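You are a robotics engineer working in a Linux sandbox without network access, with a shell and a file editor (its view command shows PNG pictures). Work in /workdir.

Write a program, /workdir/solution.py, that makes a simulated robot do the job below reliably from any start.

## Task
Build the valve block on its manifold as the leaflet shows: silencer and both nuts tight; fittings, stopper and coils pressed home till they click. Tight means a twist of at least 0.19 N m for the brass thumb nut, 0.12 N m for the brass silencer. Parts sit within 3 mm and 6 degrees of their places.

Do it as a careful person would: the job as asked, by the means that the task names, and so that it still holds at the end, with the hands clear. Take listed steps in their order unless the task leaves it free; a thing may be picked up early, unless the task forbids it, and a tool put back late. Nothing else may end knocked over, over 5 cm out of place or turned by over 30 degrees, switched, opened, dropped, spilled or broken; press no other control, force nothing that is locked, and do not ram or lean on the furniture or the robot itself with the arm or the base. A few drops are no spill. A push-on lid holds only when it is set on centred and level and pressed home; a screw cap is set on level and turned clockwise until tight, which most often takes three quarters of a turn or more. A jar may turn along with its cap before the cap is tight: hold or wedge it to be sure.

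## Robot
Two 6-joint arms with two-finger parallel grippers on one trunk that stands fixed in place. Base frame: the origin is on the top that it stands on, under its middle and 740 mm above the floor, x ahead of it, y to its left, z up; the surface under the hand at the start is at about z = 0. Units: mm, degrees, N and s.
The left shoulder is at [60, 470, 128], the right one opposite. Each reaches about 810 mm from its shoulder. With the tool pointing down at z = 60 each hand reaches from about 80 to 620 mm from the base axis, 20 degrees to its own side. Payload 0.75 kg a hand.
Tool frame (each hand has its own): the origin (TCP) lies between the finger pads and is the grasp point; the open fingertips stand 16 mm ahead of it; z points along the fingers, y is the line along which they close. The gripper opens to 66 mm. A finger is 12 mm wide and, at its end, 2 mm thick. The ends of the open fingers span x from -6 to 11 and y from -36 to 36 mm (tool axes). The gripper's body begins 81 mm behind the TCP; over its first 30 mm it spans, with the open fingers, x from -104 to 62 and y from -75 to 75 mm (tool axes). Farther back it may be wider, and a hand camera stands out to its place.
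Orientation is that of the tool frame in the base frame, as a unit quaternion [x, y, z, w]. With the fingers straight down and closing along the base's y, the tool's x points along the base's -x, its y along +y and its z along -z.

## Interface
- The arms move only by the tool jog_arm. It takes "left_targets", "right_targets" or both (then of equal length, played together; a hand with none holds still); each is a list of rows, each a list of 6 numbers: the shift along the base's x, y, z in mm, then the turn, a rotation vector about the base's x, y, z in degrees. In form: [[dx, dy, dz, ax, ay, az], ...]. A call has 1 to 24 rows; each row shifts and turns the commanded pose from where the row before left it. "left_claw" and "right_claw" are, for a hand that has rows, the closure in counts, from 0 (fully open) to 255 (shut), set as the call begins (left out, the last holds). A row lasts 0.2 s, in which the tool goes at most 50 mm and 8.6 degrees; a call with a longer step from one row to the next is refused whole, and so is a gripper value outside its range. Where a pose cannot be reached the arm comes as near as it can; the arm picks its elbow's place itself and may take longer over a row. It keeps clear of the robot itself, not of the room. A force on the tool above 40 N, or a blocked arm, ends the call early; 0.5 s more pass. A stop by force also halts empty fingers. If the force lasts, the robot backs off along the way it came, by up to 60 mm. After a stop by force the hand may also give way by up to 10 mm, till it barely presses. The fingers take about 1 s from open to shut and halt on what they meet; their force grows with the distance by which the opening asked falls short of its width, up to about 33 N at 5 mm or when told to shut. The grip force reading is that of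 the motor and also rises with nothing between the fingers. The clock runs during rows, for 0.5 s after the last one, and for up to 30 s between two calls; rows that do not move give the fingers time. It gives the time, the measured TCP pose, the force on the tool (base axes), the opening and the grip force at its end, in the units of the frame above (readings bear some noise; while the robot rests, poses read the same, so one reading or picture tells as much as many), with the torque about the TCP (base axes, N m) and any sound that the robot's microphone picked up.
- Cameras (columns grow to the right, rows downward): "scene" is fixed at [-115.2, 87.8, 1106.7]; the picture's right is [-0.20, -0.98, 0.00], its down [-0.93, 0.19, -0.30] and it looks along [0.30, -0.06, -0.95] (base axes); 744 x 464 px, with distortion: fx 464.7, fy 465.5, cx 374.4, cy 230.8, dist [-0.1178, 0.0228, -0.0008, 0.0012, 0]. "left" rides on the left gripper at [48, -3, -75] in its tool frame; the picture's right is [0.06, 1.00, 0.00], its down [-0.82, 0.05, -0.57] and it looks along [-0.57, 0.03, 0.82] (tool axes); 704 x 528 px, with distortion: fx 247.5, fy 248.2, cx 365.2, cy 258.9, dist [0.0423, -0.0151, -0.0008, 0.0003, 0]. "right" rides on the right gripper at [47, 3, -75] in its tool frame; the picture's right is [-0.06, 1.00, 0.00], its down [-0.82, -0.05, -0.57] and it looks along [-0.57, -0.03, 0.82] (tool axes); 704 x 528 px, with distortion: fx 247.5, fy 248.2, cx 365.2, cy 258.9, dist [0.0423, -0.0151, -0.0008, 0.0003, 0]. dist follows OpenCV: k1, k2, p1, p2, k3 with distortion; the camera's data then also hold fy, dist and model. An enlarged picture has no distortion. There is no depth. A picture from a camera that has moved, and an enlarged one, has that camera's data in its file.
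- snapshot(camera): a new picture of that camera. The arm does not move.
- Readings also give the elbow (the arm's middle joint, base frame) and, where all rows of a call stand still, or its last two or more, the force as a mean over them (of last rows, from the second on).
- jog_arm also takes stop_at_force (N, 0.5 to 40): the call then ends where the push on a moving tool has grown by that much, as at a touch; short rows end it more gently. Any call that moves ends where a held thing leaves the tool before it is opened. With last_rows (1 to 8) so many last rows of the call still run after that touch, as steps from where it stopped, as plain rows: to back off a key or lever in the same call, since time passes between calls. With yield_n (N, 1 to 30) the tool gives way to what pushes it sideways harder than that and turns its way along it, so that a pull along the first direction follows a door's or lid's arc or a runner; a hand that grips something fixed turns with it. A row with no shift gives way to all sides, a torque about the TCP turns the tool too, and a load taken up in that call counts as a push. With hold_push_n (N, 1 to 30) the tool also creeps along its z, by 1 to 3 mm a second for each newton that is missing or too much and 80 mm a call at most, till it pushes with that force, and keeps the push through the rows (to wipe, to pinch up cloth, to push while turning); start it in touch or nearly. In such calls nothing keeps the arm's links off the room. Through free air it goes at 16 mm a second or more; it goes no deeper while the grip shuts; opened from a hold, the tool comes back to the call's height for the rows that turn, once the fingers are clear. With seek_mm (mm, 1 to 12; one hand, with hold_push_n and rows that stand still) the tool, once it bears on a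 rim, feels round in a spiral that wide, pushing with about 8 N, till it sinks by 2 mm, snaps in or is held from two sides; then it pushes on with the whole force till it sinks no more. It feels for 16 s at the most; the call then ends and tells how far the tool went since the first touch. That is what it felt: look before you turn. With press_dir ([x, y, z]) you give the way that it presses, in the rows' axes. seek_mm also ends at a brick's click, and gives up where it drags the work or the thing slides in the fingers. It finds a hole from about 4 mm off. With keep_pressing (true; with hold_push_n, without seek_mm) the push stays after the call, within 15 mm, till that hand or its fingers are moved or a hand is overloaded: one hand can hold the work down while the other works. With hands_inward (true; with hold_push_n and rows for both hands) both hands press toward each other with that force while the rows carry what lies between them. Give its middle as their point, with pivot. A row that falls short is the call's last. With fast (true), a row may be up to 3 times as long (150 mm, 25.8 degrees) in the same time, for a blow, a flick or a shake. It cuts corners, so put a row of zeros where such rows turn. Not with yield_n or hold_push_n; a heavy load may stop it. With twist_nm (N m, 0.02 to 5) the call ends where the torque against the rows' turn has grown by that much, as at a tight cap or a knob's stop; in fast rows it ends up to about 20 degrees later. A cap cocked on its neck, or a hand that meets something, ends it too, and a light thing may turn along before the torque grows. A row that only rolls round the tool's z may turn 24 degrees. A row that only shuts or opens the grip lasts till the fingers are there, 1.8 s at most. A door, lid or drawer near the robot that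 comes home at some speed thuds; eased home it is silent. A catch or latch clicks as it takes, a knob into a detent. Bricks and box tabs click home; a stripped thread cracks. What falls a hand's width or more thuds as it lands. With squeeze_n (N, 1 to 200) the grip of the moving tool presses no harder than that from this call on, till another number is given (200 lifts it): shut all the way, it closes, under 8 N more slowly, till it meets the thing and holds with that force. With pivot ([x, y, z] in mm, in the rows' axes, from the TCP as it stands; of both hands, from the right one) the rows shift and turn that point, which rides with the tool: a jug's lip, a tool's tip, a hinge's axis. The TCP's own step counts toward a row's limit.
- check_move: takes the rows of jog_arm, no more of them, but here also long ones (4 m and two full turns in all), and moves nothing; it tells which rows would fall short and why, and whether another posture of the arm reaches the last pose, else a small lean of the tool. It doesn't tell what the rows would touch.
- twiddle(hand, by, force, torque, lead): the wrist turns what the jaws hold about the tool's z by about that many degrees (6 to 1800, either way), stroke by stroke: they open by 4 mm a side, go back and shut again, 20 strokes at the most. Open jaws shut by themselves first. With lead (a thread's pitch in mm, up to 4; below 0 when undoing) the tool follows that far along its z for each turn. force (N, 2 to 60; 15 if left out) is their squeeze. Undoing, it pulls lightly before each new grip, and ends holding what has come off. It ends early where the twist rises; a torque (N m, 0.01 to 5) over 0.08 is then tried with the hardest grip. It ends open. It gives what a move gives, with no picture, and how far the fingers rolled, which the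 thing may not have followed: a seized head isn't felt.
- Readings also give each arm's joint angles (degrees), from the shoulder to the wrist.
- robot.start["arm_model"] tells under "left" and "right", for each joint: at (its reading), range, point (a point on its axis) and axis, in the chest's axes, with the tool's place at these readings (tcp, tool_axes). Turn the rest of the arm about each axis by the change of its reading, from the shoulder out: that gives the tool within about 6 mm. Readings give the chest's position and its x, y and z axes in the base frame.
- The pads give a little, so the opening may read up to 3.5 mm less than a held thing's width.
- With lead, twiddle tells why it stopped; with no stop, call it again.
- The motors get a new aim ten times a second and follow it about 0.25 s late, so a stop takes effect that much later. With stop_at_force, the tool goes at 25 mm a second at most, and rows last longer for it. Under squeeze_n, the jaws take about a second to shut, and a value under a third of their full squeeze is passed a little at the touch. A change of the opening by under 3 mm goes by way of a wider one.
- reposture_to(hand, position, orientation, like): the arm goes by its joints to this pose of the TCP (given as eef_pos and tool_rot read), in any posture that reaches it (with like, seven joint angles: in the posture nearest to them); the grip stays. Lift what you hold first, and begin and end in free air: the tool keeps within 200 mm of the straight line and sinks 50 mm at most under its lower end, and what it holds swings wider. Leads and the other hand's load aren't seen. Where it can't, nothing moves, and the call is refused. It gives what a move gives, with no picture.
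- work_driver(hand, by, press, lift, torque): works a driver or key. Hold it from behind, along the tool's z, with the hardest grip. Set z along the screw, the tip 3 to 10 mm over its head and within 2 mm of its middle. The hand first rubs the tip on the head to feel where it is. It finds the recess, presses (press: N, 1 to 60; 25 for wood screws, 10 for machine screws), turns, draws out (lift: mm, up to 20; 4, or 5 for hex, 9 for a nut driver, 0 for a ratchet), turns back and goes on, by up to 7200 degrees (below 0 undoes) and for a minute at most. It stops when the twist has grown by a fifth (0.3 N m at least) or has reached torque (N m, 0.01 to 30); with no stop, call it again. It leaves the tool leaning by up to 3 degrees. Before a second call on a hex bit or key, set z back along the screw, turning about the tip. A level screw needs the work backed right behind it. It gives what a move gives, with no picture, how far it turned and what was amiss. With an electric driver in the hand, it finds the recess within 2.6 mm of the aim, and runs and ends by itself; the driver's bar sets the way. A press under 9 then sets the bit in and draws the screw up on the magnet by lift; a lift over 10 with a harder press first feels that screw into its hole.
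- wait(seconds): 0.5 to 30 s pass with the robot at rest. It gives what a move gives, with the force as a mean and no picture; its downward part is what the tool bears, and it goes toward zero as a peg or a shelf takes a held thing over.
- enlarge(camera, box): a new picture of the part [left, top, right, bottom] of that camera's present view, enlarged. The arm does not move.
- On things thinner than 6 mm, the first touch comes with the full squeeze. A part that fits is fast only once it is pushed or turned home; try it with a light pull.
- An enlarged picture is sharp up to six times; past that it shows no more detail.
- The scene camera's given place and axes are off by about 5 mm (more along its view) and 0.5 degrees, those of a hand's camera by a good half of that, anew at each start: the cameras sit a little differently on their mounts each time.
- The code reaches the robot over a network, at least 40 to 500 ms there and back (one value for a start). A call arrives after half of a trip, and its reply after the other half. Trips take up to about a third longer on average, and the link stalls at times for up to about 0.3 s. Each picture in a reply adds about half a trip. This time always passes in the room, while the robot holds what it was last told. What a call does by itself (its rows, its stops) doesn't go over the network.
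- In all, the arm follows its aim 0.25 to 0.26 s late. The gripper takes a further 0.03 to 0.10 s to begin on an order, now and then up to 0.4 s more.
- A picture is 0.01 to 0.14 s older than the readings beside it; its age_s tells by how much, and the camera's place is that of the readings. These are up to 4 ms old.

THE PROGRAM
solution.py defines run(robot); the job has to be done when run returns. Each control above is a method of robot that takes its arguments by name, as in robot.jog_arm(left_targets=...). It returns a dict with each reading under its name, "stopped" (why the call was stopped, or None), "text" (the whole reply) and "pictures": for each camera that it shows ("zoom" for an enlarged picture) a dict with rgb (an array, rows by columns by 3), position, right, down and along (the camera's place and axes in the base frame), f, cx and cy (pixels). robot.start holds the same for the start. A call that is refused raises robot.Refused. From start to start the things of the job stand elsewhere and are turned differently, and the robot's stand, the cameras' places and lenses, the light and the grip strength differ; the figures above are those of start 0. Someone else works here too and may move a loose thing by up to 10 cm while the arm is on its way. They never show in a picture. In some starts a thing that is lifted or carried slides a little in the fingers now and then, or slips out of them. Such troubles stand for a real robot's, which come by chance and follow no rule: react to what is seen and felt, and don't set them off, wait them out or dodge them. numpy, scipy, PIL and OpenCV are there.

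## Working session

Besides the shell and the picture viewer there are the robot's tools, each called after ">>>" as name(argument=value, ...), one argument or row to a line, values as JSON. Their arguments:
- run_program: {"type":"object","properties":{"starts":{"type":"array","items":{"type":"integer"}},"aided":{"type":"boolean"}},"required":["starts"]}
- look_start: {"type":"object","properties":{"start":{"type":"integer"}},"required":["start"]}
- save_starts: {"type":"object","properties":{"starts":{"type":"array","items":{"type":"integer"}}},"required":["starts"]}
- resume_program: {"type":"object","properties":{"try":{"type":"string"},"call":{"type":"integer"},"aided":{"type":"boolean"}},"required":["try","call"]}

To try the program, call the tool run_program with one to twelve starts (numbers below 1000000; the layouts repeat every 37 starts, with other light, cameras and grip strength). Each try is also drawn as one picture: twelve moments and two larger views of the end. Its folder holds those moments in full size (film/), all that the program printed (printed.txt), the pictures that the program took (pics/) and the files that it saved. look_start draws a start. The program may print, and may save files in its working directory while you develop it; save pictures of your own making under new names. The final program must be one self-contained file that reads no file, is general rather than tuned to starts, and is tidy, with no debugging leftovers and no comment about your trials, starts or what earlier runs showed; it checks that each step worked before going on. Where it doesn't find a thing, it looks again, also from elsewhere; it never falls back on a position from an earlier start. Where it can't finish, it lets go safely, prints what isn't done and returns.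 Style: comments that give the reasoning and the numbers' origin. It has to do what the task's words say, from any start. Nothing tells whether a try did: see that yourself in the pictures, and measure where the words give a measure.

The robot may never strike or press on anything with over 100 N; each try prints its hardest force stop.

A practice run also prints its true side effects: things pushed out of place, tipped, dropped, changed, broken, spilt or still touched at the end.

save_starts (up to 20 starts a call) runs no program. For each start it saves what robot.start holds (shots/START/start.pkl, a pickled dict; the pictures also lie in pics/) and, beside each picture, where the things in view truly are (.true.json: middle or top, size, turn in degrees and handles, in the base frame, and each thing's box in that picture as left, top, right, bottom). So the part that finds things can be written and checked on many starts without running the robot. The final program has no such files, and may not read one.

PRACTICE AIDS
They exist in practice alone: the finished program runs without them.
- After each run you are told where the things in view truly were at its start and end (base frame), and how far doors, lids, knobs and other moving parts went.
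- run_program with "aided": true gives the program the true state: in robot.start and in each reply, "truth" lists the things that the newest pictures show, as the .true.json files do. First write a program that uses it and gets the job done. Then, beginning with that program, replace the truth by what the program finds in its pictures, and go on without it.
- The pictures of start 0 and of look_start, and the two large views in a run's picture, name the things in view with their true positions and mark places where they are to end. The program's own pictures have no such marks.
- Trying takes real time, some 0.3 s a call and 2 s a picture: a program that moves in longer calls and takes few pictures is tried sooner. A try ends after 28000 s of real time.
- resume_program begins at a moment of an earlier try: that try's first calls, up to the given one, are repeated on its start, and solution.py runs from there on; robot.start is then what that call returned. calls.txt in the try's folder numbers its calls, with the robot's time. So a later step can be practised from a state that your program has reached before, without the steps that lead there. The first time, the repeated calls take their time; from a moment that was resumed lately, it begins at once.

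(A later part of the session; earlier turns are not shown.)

```bash
cd /workdir; cat src/i_job.py
```

```text
# ----------------------------------------------------------------------------------------------
# The job
# ----------------------------------------------------------------------------------------------

class Seat:
    """A part's place on the manifold.

    The part meets its hole or its pins entry mm over that place, and is surely in once it is lower
    than caught. There it either slides home, or clicks, or is screwed. base is the seat under it,
    where the part goes on to another part and not on to the manifold.
    """

    def __init__(self, name, kind, at, entry, caught=None, clicks=False, thread=None, base=None):
        self.name, self.kind, self.T, self.entry, self.caught = name, kind, pose(at), entry, caught or entry - 4.5
        self.clicks, self.thread, self.base = clicks, thread, base
        self.part, self.fast, self.done, self.doubt = None, not (clicks or thread), False, None

    def height(self):
        """How far over its place the part was last seen."""
        return self.part.T[2, 3] - DECK - self.T[2, 3]

    def holds(self, miss, slack):
        """Whether a part that is seen so far from its place (shift and turn) is in its hole or on its pins."""
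        yaw = 180 if self.kind.round else 1.0 if self.kind is STRAP else 3.5
        return (-4 - slack < miss[2] < self.caught + 1 and norm(miss[:2]) < 2.5 + slack
                and norm(miss[3:5]) < (2.5 if self.kind is STRAP else 4.5) + slack and abs(miss[5]) < yaw + slack / 4)


class Thread:
    """pitch in mm, the twist that counts as tight in N m, and the height for the fingertips over the seat."""

    def __init__(self, pitch, twist, tips):
        self.pitch, self.twist, self.tips = pitch, twist, tips


def leaflet_steps():
    """The seats in the leaflet's order; stations are counted from the left.

    The silencer's thread begins 4 mm down its hole. The strap's middle sinks half way if only one end is on its stud.
    """
    stations = list(enumerate(STATIONS, 1))
    valves = [Seat(kind.name, kind, (0, y, 8), 8) for kind, y in zip(VALVES, STATIONS)]
    return [Seat("silencer", SILENCER, (FRONT, EXHAUST, -8), 8, 5.7, thread=Thread(1.25, 0.12, 13.0)),
            *[Seat("fitting %d" % k, FITTING, (FRONT, y, -10), 10, clicks=True) for k, y in stations[:3]],
            Seat("stopper", STOPPER, (FRONT, STATIONS[3], -10), 10, clicks=True),
            *[Seat("seal %d" % k, SEAL, (0, y, 0), 16) for k, y in stations],
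            *valves,
            Seat("strap", STRAP, (POSTS[0][0], 0, 36), 24, 9),
            *[Seat(side + " nut", NUT, (x, y, 46), 14, thread=Thread(1.0, 0.19, 8.5)) for side, (x, y) in zip(("left", "right"), POSTS)],
            *[Seat("coil %d" % k, COIL, (STEM, y, 36), 18, clicks=True, base=valves[k - 1]) for k, y in stations[:3]]]


def clicked(arm):
    """Whether the last thing heard was a snap; a part that comes out again pops."""
    return arm.sounds.rfind("snap") > arm.sounds.rfind("pop")


class Job:
    def __init__(self, robot):
        self.seats = leaflet_steps()
        stock = collections.Counter([RACK] + [seat.kind for seat in self.seats])
        self.cell = Cell(robot)
        self.finder, self.planner = Finder(self.cell, stock), Planner(self.cell)
        self.busy = None  # the hold that is being tried

    def place_of(self, seat):
        return self.cell.manifold.T @ seat.T

    def bodies_near(self, point, but):
        return bodies_of([thing for thing in self.finder.standing() if thing not in but and norm(thing.middle() - point) < 200])

    def over(self, arm, tool, height):
        self.cell.travel(arm, arm.joints_for(shifted(tool, EZ * height)))

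    # Taking and leaving

    def pick(self, part, hold):
        arm, cell, self.busy = hold.arm, self.cell, hold
        arm.set_claw(OPEN)
        self.over(arm, hold.tool, HOVER)
        self.finder.pinpoint(arm, part)
        T = min(stances(part.kind, part.T), key=lambda stance: norm(change_between(hold.T, stance)[3:]))
        tool, change = T @ hold.grasp.G, change_between(hold.T, T)
        if (norm(change[:3]) > 10 or norm(change[3:]) > 12 or arm.margin(arm.joints_for(tool)) < 0
                or cell.room(part, T).clearance(tool, hold.opening, cap=2.0, floor=-20.0) < min(0.5, hold.gap - 1)):
            raise Changed("the %s does not lie as it seemed to" % part.name)
        tool = shifted(tool, EZ * max(0, 0.5 + part.shape.bottom(T) - lowest_of(fingers_at(tool, hold.opening))))
        arm.set_claw(hold.opening)
        slant = tool[2, 1]  # pads that stand aslant come in along their own plane
        arm.line(shifted(tool, unit(EZ - slant * tool[:3, 1]) * (10 + 40 * abs(slant))), 14)
        arm.line(tool, 4)
        short = (tool - arm.true_pose())[:3, 3]
        if norm(short) > 3:  # a stretched arm's friction can hold it back by as much
            arm.line(shifted(tool, 0.6 * short), 4)
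        miss = change_between(tool, arm.true_pose())
        if norm(miss[:3]) > 5:
            self.finder.lose(part)
            raise Trouble("the fingers stopped %.0f mm from their place at the %s" % (norm(miss[:3]), part.name))
        arm.grip(0)
        cell.note("gripped", part.name, miss[:3], arm.opening, arm.reply[arm.hand + "_grip_force"])
        if not -4.5 < arm.opening - hold.grasp.width < 2.5:  # the pads give by up to 3.5 mm
            self.finder.lose(part)
            raise Trouble("the fingers shut to %.0f mm on the %s" % (arm.opening, part.name))
        place = inv(arm.true_pose()) @ T
        arm.held, arm.width = part, hold.grasp.width
        arm.hold = shifted(place, -EY * (place @ hold.grasp.G)[1, 3])  # shutting fingers centre it
        arm.rise(HOVER)

    def look_in_hand(self, arm, beside=()):
        """Measure how the part sits in the fingers. Gives the view, and whether it sits as was thought."""
        part = arm.held
        view = self.cell.look(arm, np.vstack([*beside, around(carry(arm.true_pose() @ arm.hold, part.shape.middle), part.shape.radius + 8)]))
        tool, pads = arm.true_pose(), inv(arm.hold) @ pose((0, 0, 10))
        # Between flat pads a part can slide along them and swivel about the closing axis, and little else.
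        fit = fit_near_or_far(view, part.shape, [tool @ arm.hold], (1.2, 1, 1.2, 1, 3, 1.5), (4, 1, 4, 1.5, 10, 2),
                              blockers=self.bodies_near(tool[:3, 3], [part]), pivot=pads)
        self.cell.note("in hand", part.name, fit.support, fit.count, change_between(tool @ arm.hold @ pads, fit.T @ pads), arm.opening)
        if fit.support < 0.35:
            return view, False
        if part.kind is STRAP:  # one end shows, aslant: only its width in an enlarged picture tells how far off it is
            end = carry(fit.T, EZ * 10 - EY * 103 * np.sign(arm.hold[0, 1]))
            closer = Fit(self.cell.look(arm, around(end, 13)), part.shape, fit.T, (1.5, 0.3, 0.4, 0.2, 0.5, 0.3), pivot=pads)
            self.cell.note("far end", closer.support, closer.count, change_between(fit.T @ pads, closer.T @ pads))
            fit = closer if closer.support > 0.7 else fit
        change = change_between(arm.hold, inv(tool) @ fit.T)
        arm.hold = inv(tool) @ fit.T
        return view, norm(change[:3]) < 4 and norm(change[3:]) < 5

    def release(self, probe, opening):
        arm = probe.arm
        probe.relax()
        arm.held.T, arm.held = probe.pose(), None
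        arm.grip(opening)
        arm.rise(HOVER)
        arm.grip(OPEN)

    def set_down(self, hold):
        """Stand the held part on the table, at a spot that both looks and feels bare."""
        arm, part, self.busy = hold.arm, hold.arm.held, hold
        for left in range(4)[::-1]:
            self.over(arm, hold.T @ inv(arm.hold), HOVER)
            self.look_in_hand(arm)
            self.finder.observe(arm)
            tool = hold.T @ inv(arm.hold)
            if (arm.margin(arm.joints_for(tool)) > 0
                    and self.cell.room(part).clearance(tool, hold.opening, arm.load(np.eye(4)), 2.0, -20.0) > 1):
                probe = Probe(arm, arm.hold, hold.T)
                probe.go_over(10, 14)
                probe.go_over(3, 4)
                probe.land(0)
                probe.push(6)
                self.cell.note("set down", part.name, probe.miss())
                if probe.miss()[2] < 4 or not left:  # the table's height is known to 3 mm
                    break
                self.planner.taken.append(carry(hold.T, part.shape.skin))
                probe.relax()
                arm.rise(HOVER)
            hold = self.planner.spot_for(arm, hold.T[:3, 3])
        else:
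            raise Trouble("no bare spot was found for the %s" % part.name)
        self.release(probe, hold.opening)
        part.T = shifted(hold.T, (part.T - hold.T)[:3, 3] * (1, 1, 0))
        if part.askew():  # it was let go tipped, and has fallen flat
            self.finder.lose(part)
        elif tilt_of(part.T) > 30:  # it may roll or topple
            self.finder.fallen[part.kind] = part.middle()

    # Seating

    def sight(self, view, seat, beside):
        """The seat's pose as this view shows it, so that the arm's own errors cancel."""
        S = seen = self.place_of(seat)
        steps = [(self.cell.manifold, MANIFOLD_MARKS, (1.5, 1.5, 1.5, 0.3, 0.3, 0.3))]
        if seat.base:  # a valve has a little play on its pins, but is too small to tell its own distance
            steps.append((seat.base.part, seat.base.kind.shape, (1, 1, 0.1, 0.1, 0.1, 0.3)))
        for base, shape, spread in steps:
            place = inv(base.T) @ S
            fit = Fit(view, shape, seen @ inv(place), spread, self.bodies_near(S[:3, 3], [base, seat.part]) + beside, place)
            self.cell.note("sight", fit.support, fit.count, change_between(S, fit.T @ place))
            seen = fit.T @ place if fit.support > 0.4 else seen
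        return seen

    def insert(self, hold, seat):
        """Feel the held part into its seat, take it as far down as it goes, and let go of it."""
        arm, part, S, self.busy = hold.arm, hold.arm.held, self.place_of(seat), hold
        for _ in range(5):
            self.over(arm, hold.T @ inv(arm.hold), seat.entry + 25)
            view, steady = self.look_in_hand(arm, [around(S[:3, 3] + EZ * seat.entry, 40)])
            if not steady:
                hold = self.planner.at_seat(seat, part, **self.planner.as_held(arm)).best(0)
                if not hold:
                    raise Changed("the %s has slid too far in the fingers" % part.name)
                continue
            probe = Probe(arm, arm.hold, self.sight(view, seat, arm.load(arm.true_pose())) @ inv(S) @ hold.T)
            arm.sounds = ""
            if self.enter(probe, seat):
                break
            probe.relax()
            arm.rise(seat.entry + 25 - probe.miss()[2])
        else:
            raise Trouble("the %s did not go in" % part.name)
        part.seat, seat.part = seat, part
        self.release(probe, hold.opening)
        seat.fast = clicked(arm) if seat.clicks else not seat.thread

    def enter(self, probe, seat):
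        """One attempt at finding the seat; tells whether the part is in."""
        # Holes 40 mm apart allow over a degree of yaw; those of the strap, 200 mm apart, a quarter of one.
        within = (0.4, 0.15) if seat.kind is STRAP else (0.6, 180 if seat.kind.round else 0.5)
        probe.go_over(seat.entry + 4, 8)
        probe.centre(seat.entry, *within)
        self.cell.note("centred", probe.miss())
        probe.land(seat.entry)
        probe.arm.trace = [probe.miss()[:3]]  # note
        found = probe.feel(seat.caught, 0 if seat.kind.round else 2)
        self.cell.note("felt", found, probe.miss(), "tool", probe.arm.true_pose()[:3, :3].T @ (probe.miss()[:3] * (1, 1, 0)), len(probe.arm.trace) - 1, *[vec(*t).round(1) for t in probe.arm.trace])
        if found and not seat.thread:
            probe.sink(3.0 if seat.clicks else 1.5)
            self.cell.note("sunk", probe.miss())
        if found and not clicked(probe.arm):  # the hand also sinks where the part only swivels in the fingers
            self.look_in_hand(probe.arm)
            probe.hold = probe.arm.hold
            self.cell.note("before release", probe.miss())
            found = seat.holds(probe.miss(), 1.0)
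        if found and seat.clicks:  # one that stays high and silent stands on a rim, and would fall if let go
            probe.press((8, 8, 11, 14, 18), lambda: clicked(probe.arm))
            found = clicked(probe.arm) or probe.miss()[2] < seat.entry / 2 - 1
        elif found and seat.thread:
            probe.push(PUSH)
        self.cell.note("pressed", found, probe.miss(), probe.arm.sounds)
        return found

    def height_in(self, arm, seat):
        """How far over its seat a part is seen from where the hand is; None if it is not seen to be in."""
        part, S = seat.part, self.place_of(seat)
        view = self.cell.look(arm, around(S[:3, 3] + EZ * seat.entry / 2, max(45, part.shape.radius + 10)))
        seen = self.sight(view, seat, [(solid, shifted(S, EZ * height)) for solid in part.shape.solids for height in (0, seat.entry)])
        others, yaw = self.bodies_near(S[:3, 3], [part]), 0.01 if part.kind.round else 1.0
        fit = fit_near_or_far(view, part.shape, [shifted(seen, EZ * height) for height in np.arange(0, seat.entry + 1, 4)],
                              (0.8, 0.8, 2, 1.5, 1.5, yaw), (4, 4, 6, 7, 7, 5 * yaw), blockers=others, pivot=np.eye(4), grow=-0.5)
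        miss, foreign = change_between(seen, fit.T), self.finder.tints(arm, view).foreign(part.shape, fit.T, others)
        self.cell.note("height", seat.name, fit.support, fit.count, foreign, miss)
        plain = fit.support > 0.55 and foreign < 0.25
        part.fitted = S @ inv(seen) @ fit.T if plain else None
        if plain and seat.holds(miss, 0.0):
            part.T, part.error = shifted(S, EZ * max(miss[2], 0)), fit.T[:3, 3] - S[:3, 3] - EZ * max(miss[2], 0)
            return miss[2]
        part.error = seen[:3, 3] - S[:3, 3]
        return None

    def inspect(self, seat, arm):
        """How far over its seat a part is, looking from elsewhere if need be. One that is not in counts as loose again."""
        part, target, fitted = seat.part, self.place_of(seat)[:3, 3] + EZ * seat.entry, None
        arm = arm or min(self.cell.arms, key=lambda arm: norm(arm.true_pose()[:3, 3] - target))
        for attitude in (None, (0, 10), (60, 0), (-60, 0), (0, 35)):
            if attitude or norm(arm.true_pose()[:3, 3] - target) > 130:
                goal = self.cell.viewpoint(arm, target, 110 + part.shape.radius, *(attitude or (0, 0)))
                if goal is None:
                    continue
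                self.cell.travel(arm, goal)
            height = self.height_in(arm, seat)
            if height is not None:
                return height
            if fitted is not None and part.fitted is not None and norm(change_between(fitted, part.fitted)[:3]) < 3:
                break  # two views agree that it is askew
            fitted = fitted if part.fitted is None else part.fitted
        part.seat = seat.part = None
        if fitted is None:
            self.finder.lose(part)
        else:
            part.T, self.finder.fallen[part.kind] = fitted, target
        raise Trouble("the %s is not in its seat" % part.name)

    def press_home(self, seat):
        """Push on a part's top with the tips of the shut fingers."""
        top = seat.kind.shape.top()
        pokes = [Grasp(pose(EZ * top - R[:, 2] * TIP, R), 0.0) for R in [rot(EY * lean) @ DOWN for lean in range(-30, 31, 5)]]
        holds = self.planner.at_seat(seat, seat.part, grasps=pokes)
        hold = self.busy = min(filter(None, map(holds.best, range(holds.bound.size))), key=lambda hold: hold.cost, default=None)
        if not hold:
            raise Trouble("no hand can press on the %s" % seat.name)
        arm = hold.arm
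        self.over(arm, hold.tool, seat.entry + 25)
        self.height_in(arm, seat)
        height = seat.height()
        probe = Probe(arm, inv(hold.grasp.G), shifted(hold.T, seat.part.error))
        arm.grip(0)
        arm.sounds = ""
        probe.go_over(height + 3, 8)
        probe.centre(height, 1.0, 180)
        probe.land(height)
        probe.press((8, 11, 14, 18, 23, 28) if seat.clicks else (8, 8, 11, 11), lambda: clicked(arm))
        self.cell.note("poked", probe.miss(), arm.sounds)
        # A part that takes 28 N at its full depth had clicked before, though it was not heard.
        seat.fast = seat.fast or clicked(arm) or height < 0.8
        probe.relax()
        arm.rise(HOVER)
        arm.grip(OPEN)
        return arm

    def longest_stroke(self, seat, opening):
        """The upright hold from which a hand can roll farthest round a part, and how far that is."""
        room, rolls, best = self.cell.room(seat.part), np.arange(-164, 165, 4), (0, 0, None)
        grasp, S = Grasp(pose(EZ * (seat.thread.tips + TIP), DOWN), opening), self.place_of(seat)
        for arm in self.cell.arms:
            low, high = (arm.joints_for(shifted(S @ grasp.G, EZ * rise)) * vec(1, 1, 1, 1, 1, 0) for rise in (0, seat.kind.shape.height))
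            margin = min(arm.margin(low), arm.margin(high), 20)
            if margin > -0.99:
                tools = [arm.true_pose(low + vec(0, 0, 0, 0, 0, roll)) for roll in rolls]
                for free, run in itertools.groupby(tools, lambda tool: room.clearance(tool, opening, cap=3.0) > 2.5):
                    run = list(run)
                    stroke = 4 * (len(run) - 2)  # the first step is kept for the wrist's run-up
                    if free and stroke > 0 and stroke + margin > best[0]:
                        best = (stroke + margin, stroke, Hold(arm, grasp, run[1] @ inv(grasp.G), opening))
        if best[1] < 20:
            raise Trouble("no hand has room to turn the %s" % seat.name)
        return best[2], best[1]

    def tighten(self, seat):
        width = seat.kind.grips[0][1]
        hold, stroke = self.longest_stroke(seat, width + 8)
        arm, self.busy = hold.arm, hold
        arm.set_claw(OPEN)
        self.over(arm, hold.tool, seat.kind.shape.height)
        self.height_in(arm, seat)
        wrench = Wrench(arm, shifted(hold.tool, seat.part.error), stroke, width, hold.opening)
        arm.set_claw(hold.opening)
        arm.line(shifted(wrench.home, EZ * 10), 10)
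        arm.line(wrench.home, 4)
        arm.trace = []  # note
        twist = wrench.screw(seat.height(), seat.thread)
        self.cell.note("twists", arm.hand, stroke, np.round(wrench.idle, 2), vec(wrench.walked()), *arm.trace)
        seat.fast = twist is not None
        seat.doubt = "the fingers slipped at %.2f N m" % twist if seat.fast and twist < seat.thread.twist else None
        wrench.let_go()
        arm.rise(HOVER)
        arm.grip(OPEN)
        return arm

    def finish(self, seat, arm):
        """See that a part in its seat is right down and fast, and work at it until it is.

        Its height is seen to about 1 mm, so the task's 3 mm are not used up before pressing has been tried.
        """
        for allowed in (1.8, 2.2, 2.6, 2.6):
            if self.inspect(seat, arm) < allowed and seat.fast:
                seat.part.T, seat.done = self.place_of(seat), True
                return
            arm = self.tighten(seat) if seat.thread else self.press_home(seat)
        raise Trouble("the %s does not go home" % seat.name)

    # The whole

    def fetch(self, seat):
        """Bring a part one move nearer to this seat. Gives the arm that did."""
        parts = self.finder.find(seat.kind)
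        on_top = [part for part in parts if part.middle()[2] > DECK + 3 and norm(part.middle() - self.cell.manifold.middle()) < 140]
        try:
            move = self.planner.plan(on_top or parts, seat)
        except Trouble:  # they may lie otherwise than was thought
            for part in on_top or parts:
                self.finder.lose(part)
            raise
        self.cell.note("==", seat.name, move.part.name, move.part.T, move.take.arm.hand, "lean", move.take.grasp.lean, "w", move.take.grasp.width, "cost", move.cost, "home" if move.home else move.leave.T)
        self.pick(move.part, move.take)
        if move.home:
            self.insert(move.leave, seat)
        else:
            self.set_down(move.leave)
        return move.take.arm

    def recover(self, trouble):
        """After trouble, leave the hands empty, open and clear of the work."""
        hold, self.busy = self.busy, None
        if not hold:
            return
        arm = hold.arm
        if not isinstance(trouble, (Changed, Dropped)):
            self.planner.failed[arm].append(hold.tool)
        for _ in range(3):
            try:
                if arm.held and arm.opening < 4:
                    part, arm.held = arm.held, None
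                    part.T = arm.true_pose() @ arm.hold
                    self.finder.lose(part)
                if arm.held:
                    arm.rise(30)
                    self.set_down(self.planner.spot_for(arm, arm.true_pose()[:3, 3]))
                else:
                    arm.grip(max(arm.opening, min(hold.opening, arm.opening + 8)))
                    arm.rise(HOVER)
                    arm.grip(OPEN)
                return
            except Trouble as further:
                trouble = further
                self.cell.note("TROUBLE again", trouble)
        raise trouble

    def fill(self, seat):
        searches = 0
        for _ in range(24):
            try:
                arm = None if seat.part else self.fetch(seat)
                if seat.part:
                    self.finish(seat, arm)
                self.busy = None
                if seat.done:
                    return
            except Trouble as trouble:
                print("%s: %s" % (seat.name, trouble))
                self.cell.note("TROUBLE", trouble)
                self.recover(trouble)
                searches += isinstance(trouble, Missing)
                if searches == 3:
                    break
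        raise Trouble("the %s could not be fitted" % seat.name)

    def work(self):
        self.cell.calibrate()
        self.finder.search(list(self.finder.stock), 14)
        for seat in self.seats:
            self.fill(seat)

    def stand_back(self):
        for arm in self.cell.arms:
            self.cell.park(arm)


def run(robot):
    job = Job(robot)
    for step in (job.work, job.stand_back):
        try:
            step()
        except (Trouble, robot.Refused) as trouble:
            print("Stopped: %s." % trouble)
    for seat in job.seats:
        if seat.doubt:
            print("The %s may not be tight: %s." % (seat.name, seat.doubt))
    left = [seat.name for seat in job.seats if not seat.done]
    print("Not done: %s." % ", ".join(left) if left else "The valve block is built.")
```

```bash
cd /workdir; cat src/h_feel.py; cat tools/build.py; cat dev/full.py
```

```text
# ----------------------------------------------------------------------------------------------
# Feeling a part into its place
# ----------------------------------------------------------------------------------------------

SHOULDER = vec(0, 1, 0, 0, 0, 0)
PUSH = 8.0  # N; the joints' friction takes about three of them
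GUESSES = np.stack(np.meshgrid(*[np.arange(-4, 4.01, 0.2)] * 2), -1).reshape(-1, 2)  # where a hole may truly be


def swept(a, b):
    """How surely a stroke from a to b falls into a hole at each of the guesses; chamfers catch from about 0.7 mm."""
    along = np.clip((GUESSES - a) @ (b - a) / max((b - a) @ (b - a), 1e-9), 0, 1)
    return np.exp(-((GUESSES - a - along[:, None] * (b - a)) ** 2).sum(1) / 0.7 ** 2)


class Probe:
    """Moves a frame that rides with the tool (hold) toward the pose goal, in touch with things.

    The big joints stick and then jump by millimetres. So the shoulder only bears down, and the
    light wrist joints steer: a millimetre costs them just 0.3 degrees of lean.
    """

    def __init__(self, arm, hold, goal):
        self.arm, self.hold, self.goal = arm, hold, goal
        self.trim = np.zeros(6)  # what the joints' aims have turned out to lack here

    def rest_aim(self, step=0.0):
        return self.arm.rest_aim(self.arm.q + step) + self.trim

    def pose(self):
        return self.arm.true_pose() @ self.hold

    def miss(self):
        return step_between(self.goal, self.pose())

    def jacobian(self):
        return self.arm.chain.jacobian(self.arm.q + self.arm.offset, self.pose()[:3, 3])

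    def sidestep(self, shift, yaw=0.0):
        """The change of the joints for a level shift and a turn about the upright."""
        step, joints = np.zeros(6), [1, 3, 4, 5]
        step[joints] = np.linalg.solve(self.jacobian()[[0, 1, 2, 5]][:, joints], np.r_[shift, 0, yaw])
        return step

    def pushing(self, force):
        arm = self.arm
        return self.rest_aim() + arm.push_aim(arm.q + arm.offset, -EZ * force, self.pose()[:3, 3])

    def send(self, aims):
        if not self.arm.send(aims):
            raise Trouble("the %s arm was stopped: %s" % (self.arm.hand, self.arm.why))

    def push(self, force):
        self.send([self.pushing(force)] * 2)

    def go_over(self, height, pace):
        self.arm.line(shifted(self.goal @ inv(self.hold), EZ * height), pace)

    def centre(self, height, within, yaw_within):
        """Steer so that landing at this height will hit the goal. A dying shake frees the wrist of its friction."""
        for _ in range(3):
            slope, miss = self.jacobian()[:3, 1], self.miss()
            shift = -miss[:2] - slope[:2] * (height - miss[2]) / slope[2]
            if norm(shift) < within and abs(miss[5]) < yaw_within:
                break
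            step = self.sidestep(shift, -miss[5] * (yaw_within < 90)) * (1 - SHOULDER)
            aim, goal, shake = self.rest_aim(step), self.arm.q + step, np.where(step < 0, -1, 1) * vec(0, 0, 0, 0.25, 0.2, 0.3)
            self.send([aim + shake * size * (-1) ** k for k, size in enumerate(np.linspace(1.8, 0.5, 6))] + [aim])
            self.trim += 0.55 * np.clip(goal - self.arm.q, -0.5, 0.5)  # the rest is likelier friction than error

    def land(self, height):
        """Lower the shoulder alone, as if to go 3.5 mm under this height."""
        way = (self.miss()[2] - height + 3.5) / -self.jacobian()[2, 1]
        aim = self.rest_aim() + SHOULDER * STICK
        self.send([aim + SHOULDER * way * share for share in (0, 0.33, 0.66, 1)])

    def wiggle(self, rock):
        """Push while the wrist goes round a shrinking circle and rocks about the upright by so many degrees.

        A part that hangs on a rim, or has found one of its two pins, then slides down.
        """
        aim, turns = self.pushing(PUSH + 2), zip(np.linspace(0, 4 * np.pi, 11), np.linspace(1, 0.5, 11))
        self.send([aim + size * self.sidestep(3 * vec(np.cos(a), np.sin(a)), rock * np.sin(0.75 * a)) for a, size in turns] + [aim])

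    def feel(self, caught, rock):
        """Drag the part to and fro until it sinks under the height caught; tell whether it did.

        Each stroke crosses the likeliest places not yet crossed. The aim runs ahead of the part
        on a leash, whose length adapts to the friction. A part that sinks a little or will not be
        dragged has snagged on something: more dragging would only jam it and tilt the hand.
        """
        spread = (GUESSES ** 2).sum(1) / 2
        belief = np.exp(-spread / 0.9 ** 2) + 0.1 * np.exp(-spread / 1.8 ** 2)  # the cameras' errors, mostly and at worst
        strokes = [length * vec(np.cos(a), np.sin(a)) for a in np.arange(32) * np.pi / 16 for length in (1.5, 2.5, 3.5)]
        leash, drift, snagged = 2.0, np.zeros(2), True
        self.push(PUSH)
        for _ in range(20):
            before = self.miss()
            here = before[:2]
            if before[2] < caught or norm(here) > 6 or norm(before[3:5]) > 4:
                break
            if snagged:
                self.wiggle(rock)
                snagged = False
                self.arm.trace.append(self.miss()[:3])  # note
            else:
                stroke = max(strokes, key=lambda way: belief @ swept(here, here + way) / (3 + norm(way)))
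                aim, step = self.pushing(PUSH), self.sidestep(stroke + unit(stroke) * leash + drift)
                self.send([aim + step * share for share in (0.5, 0.75, 1)])
                short = here + stroke - self.miss()[:2]
                leash, drift = np.clip(leash + 0.5 * short @ unit(stroke), 0.5, 4.5), np.clip(drift + 0.25 * short, -1.5, 1.5)
                belief *= 1 - 0.4 * swept(here, here + stroke)
                snagged = short @ unit(stroke) > 0.75 * norm(stroke)
                self.arm.trace.append((*(here + stroke), *self.miss()[:3]))  # note
            belief *= 1 - 0.8 * swept(here, self.miss()[:2])
            snagged = snagged or self.miss()[2] < before[2] - 0.5
        return self.miss()[2] < caught and norm(self.miss()[:2]) < 6

    def sink(self, height):
        """Go down to this height, upright again, wherever the hole has put the part."""
        miss = self.miss()
        if miss[2] > height + 0.5:
            T = pose(self.goal[:3, 3] + (*miss[:2], height), rot(EZ * miss[5]) @ self.goal[:3, :3])
            self.arm.line(T @ inv(self.hold), 4)

    def press(self, forces, done):
        """Push ever harder until done(), or until the hand skids."""
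        start = self.miss()
        for force in forces:
            if done() or norm((self.miss() - start)[:2]) > 3.5:
                break
            self.push(force)

    def relax(self):
        self.send([self.rest_aim()] * 2)


class Wrench:
    """Screws a part down with the fingers, by strokes of the wrist that begin at the pose home.

    Under the full grip the fingers slip on a tight part at 0.2 to 0.4 N m, which is over what is
    asked and does the thread no harm. But a long or quick slip walks the hand off the part.
    """

    def __init__(self, arm, home, stroke, width, opening):
        self.arm, self.home, self.stroke, self.width, self.opening = arm, home, stroke, width, opening
        self.used, self.anchor = 0.0, None  # the degrees rolled since the fingers shut, and where they did
        self.idle = []  # the twists that the joint's friction alone has shown

    def walked(self):
        return norm((self.arm.true_pose()[:3, 3] - self.anchor)[:2])

    def come_back(self, sideways):
        """Return to the part if the hand is off by so much. The heads are 12 mm high, so height matters less."""
        back = (self.home - self.arm.true_pose())[:3, 3]
        if norm(back[:2]) > sideways or abs(back[2]) > 4:
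            self.arm.line(shifted(self.arm.true_pose(), back), 3)

    def let_go(self):
        self.arm.grip(self.opening)
        self.come_back(2.0)

    def take(self):
        """Begin a stroke. The open hand rolls a little too far back, and shows its friction as it comes forward."""
        if self.used:
            self.let_go()
        count = int(self.used / 22) + 2
        self.idle.append(self.arm.roll([-(self.used + 4) / count] * count + [2, 2]))
        self.come_back(4.0)
        self.arm.grip(0)
        self.used, self.anchor = 0.0, self.arm.true_pose()[:3, 3]
        if not -4.5 < self.arm.opening - self.width < 2.5:
            raise Trouble("the fingers shut to %.0f mm on a part %.0f mm wide" % (self.arm.opening, self.width))

    def turn(self, by, pace):
        """Roll on by up to so many degrees, pace a row. Gives how far it was, and the twist on the part."""
        if not self.idle or self.stroke - self.used < min(by, 8):
            self.take()
        by = min(by, self.stroke - self.used)
        count = int(np.ceil(by / pace))
        self.used += by
        return by, self.arm.roll([by / count] * count) - np.mean(self.idle[-8:])

    def slip(self):
        """Roll a new grip on by one facet, 30 degrees. Gives the twist at which it slipped; None if the part turned along.

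        A part that turns along takes up to 0.1 N m, and the opening stands still. On one that
        is fast, the facets work the fingers and the twist peaks. A reading has 0.03 N m of noise.
        """
        self.take()
        twists, openings = [], {self.arm.opening}
        while len(twists) < 2 or len(twists) < 8 and self.walked() < 4:
            twists.append(self.turn(4, 2)[1])
            openings.add(self.arm.opening)
        peak = np.convolve(twists, (0.5, 0.5), "valid").max()
        self.arm.trace.append(np.round([np.mean(twists), peak, len(openings)], 2))  # note
        return peak if peak > 0.145 and np.mean(twists) > (0.1 if len(openings) > 1 else 0.17) else None

    def screw(self, height, thread):
        """Run a part down from about this height and tighten it. Gives the twist that it took, or None if it never stopped."""
        twists = []
        while height > -2.5:  # the height is seen to about 1 mm
            by, twist = self.turn(*((90, 18) if height > 2.2 else (24, 6)))
            height -= by / 360 * thread.pitch
            self.arm.trace.append(round(twist, 2))  # note
            if twist > 0.12 or self.walked() > 3:
                for twist in iter(self.slip, None):
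                    twists.append(twist)
                    # Each slip creeps the part a degree or two tighter, so a weak grip makes more of them.
                    if len(twists) >= np.interp(np.median(twists) - thread.twist, (0, 0.1), (14, 3)):
                        self.arm.trace.append(np.round([height, *twists], 2))  # note
                        return np.mean(sorted(twists)[-2:])
                height -= 30 / 360 * thread.pitch
        return None
import glob,sys,re
src=''.join(open(f).read() for f in sorted(glob.glob('/workdir/src/*.py')))
open('/workdir/dev/lib.py','w').write(src)
if len(sys.argv)>1 and sys.argv[1]=='final':
    out=''.join(l for l in src.splitlines(True) if not l.rstrip().endswith('# note') and not re.match(r'\s*(self\.)?(cell\.)?note\(',l))
    compile(out,'s','exec');open('/workdir/solution.py','w').write(out)
elif len(sys.argv)>1: open('/workdir/solution.py','w').write(src+'\n\n'+open('/workdir/dev/devtools.py').read()+'\n\n'+open(sys.argv[1]).read())
import traceback
_run=run;_init=Job.__init__;JOBS=[]
def _keep(self,robot): _init(self,robot);JOBS.append(self)
Job.__init__=_keep
_fill=Job.fill
def _fill2(self,seat):
    dump_cal(self.cell);dump_cal(self.cell,'state_%d.pkl'%(len(self.cell.robot.log)-1));self.cell.robot.save();_fill(self,seat)
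Job.fill=_fill2
_print=print
def print(*a,**k):
    if k or a[0].startswith(('Stopped','The ','Not done')): _print(*a,**k)
def run(robot):
    robot=Log(robot)
    try: _run(robot)
    except Exception: traceback.print_exc(file=NOTES);NOTES.flush();_print('CRASH')
    finally:
        robot.save()
        if JOBS and JOBS[0].cell.manifold: dump_cal(JOBS[0].cell)
```

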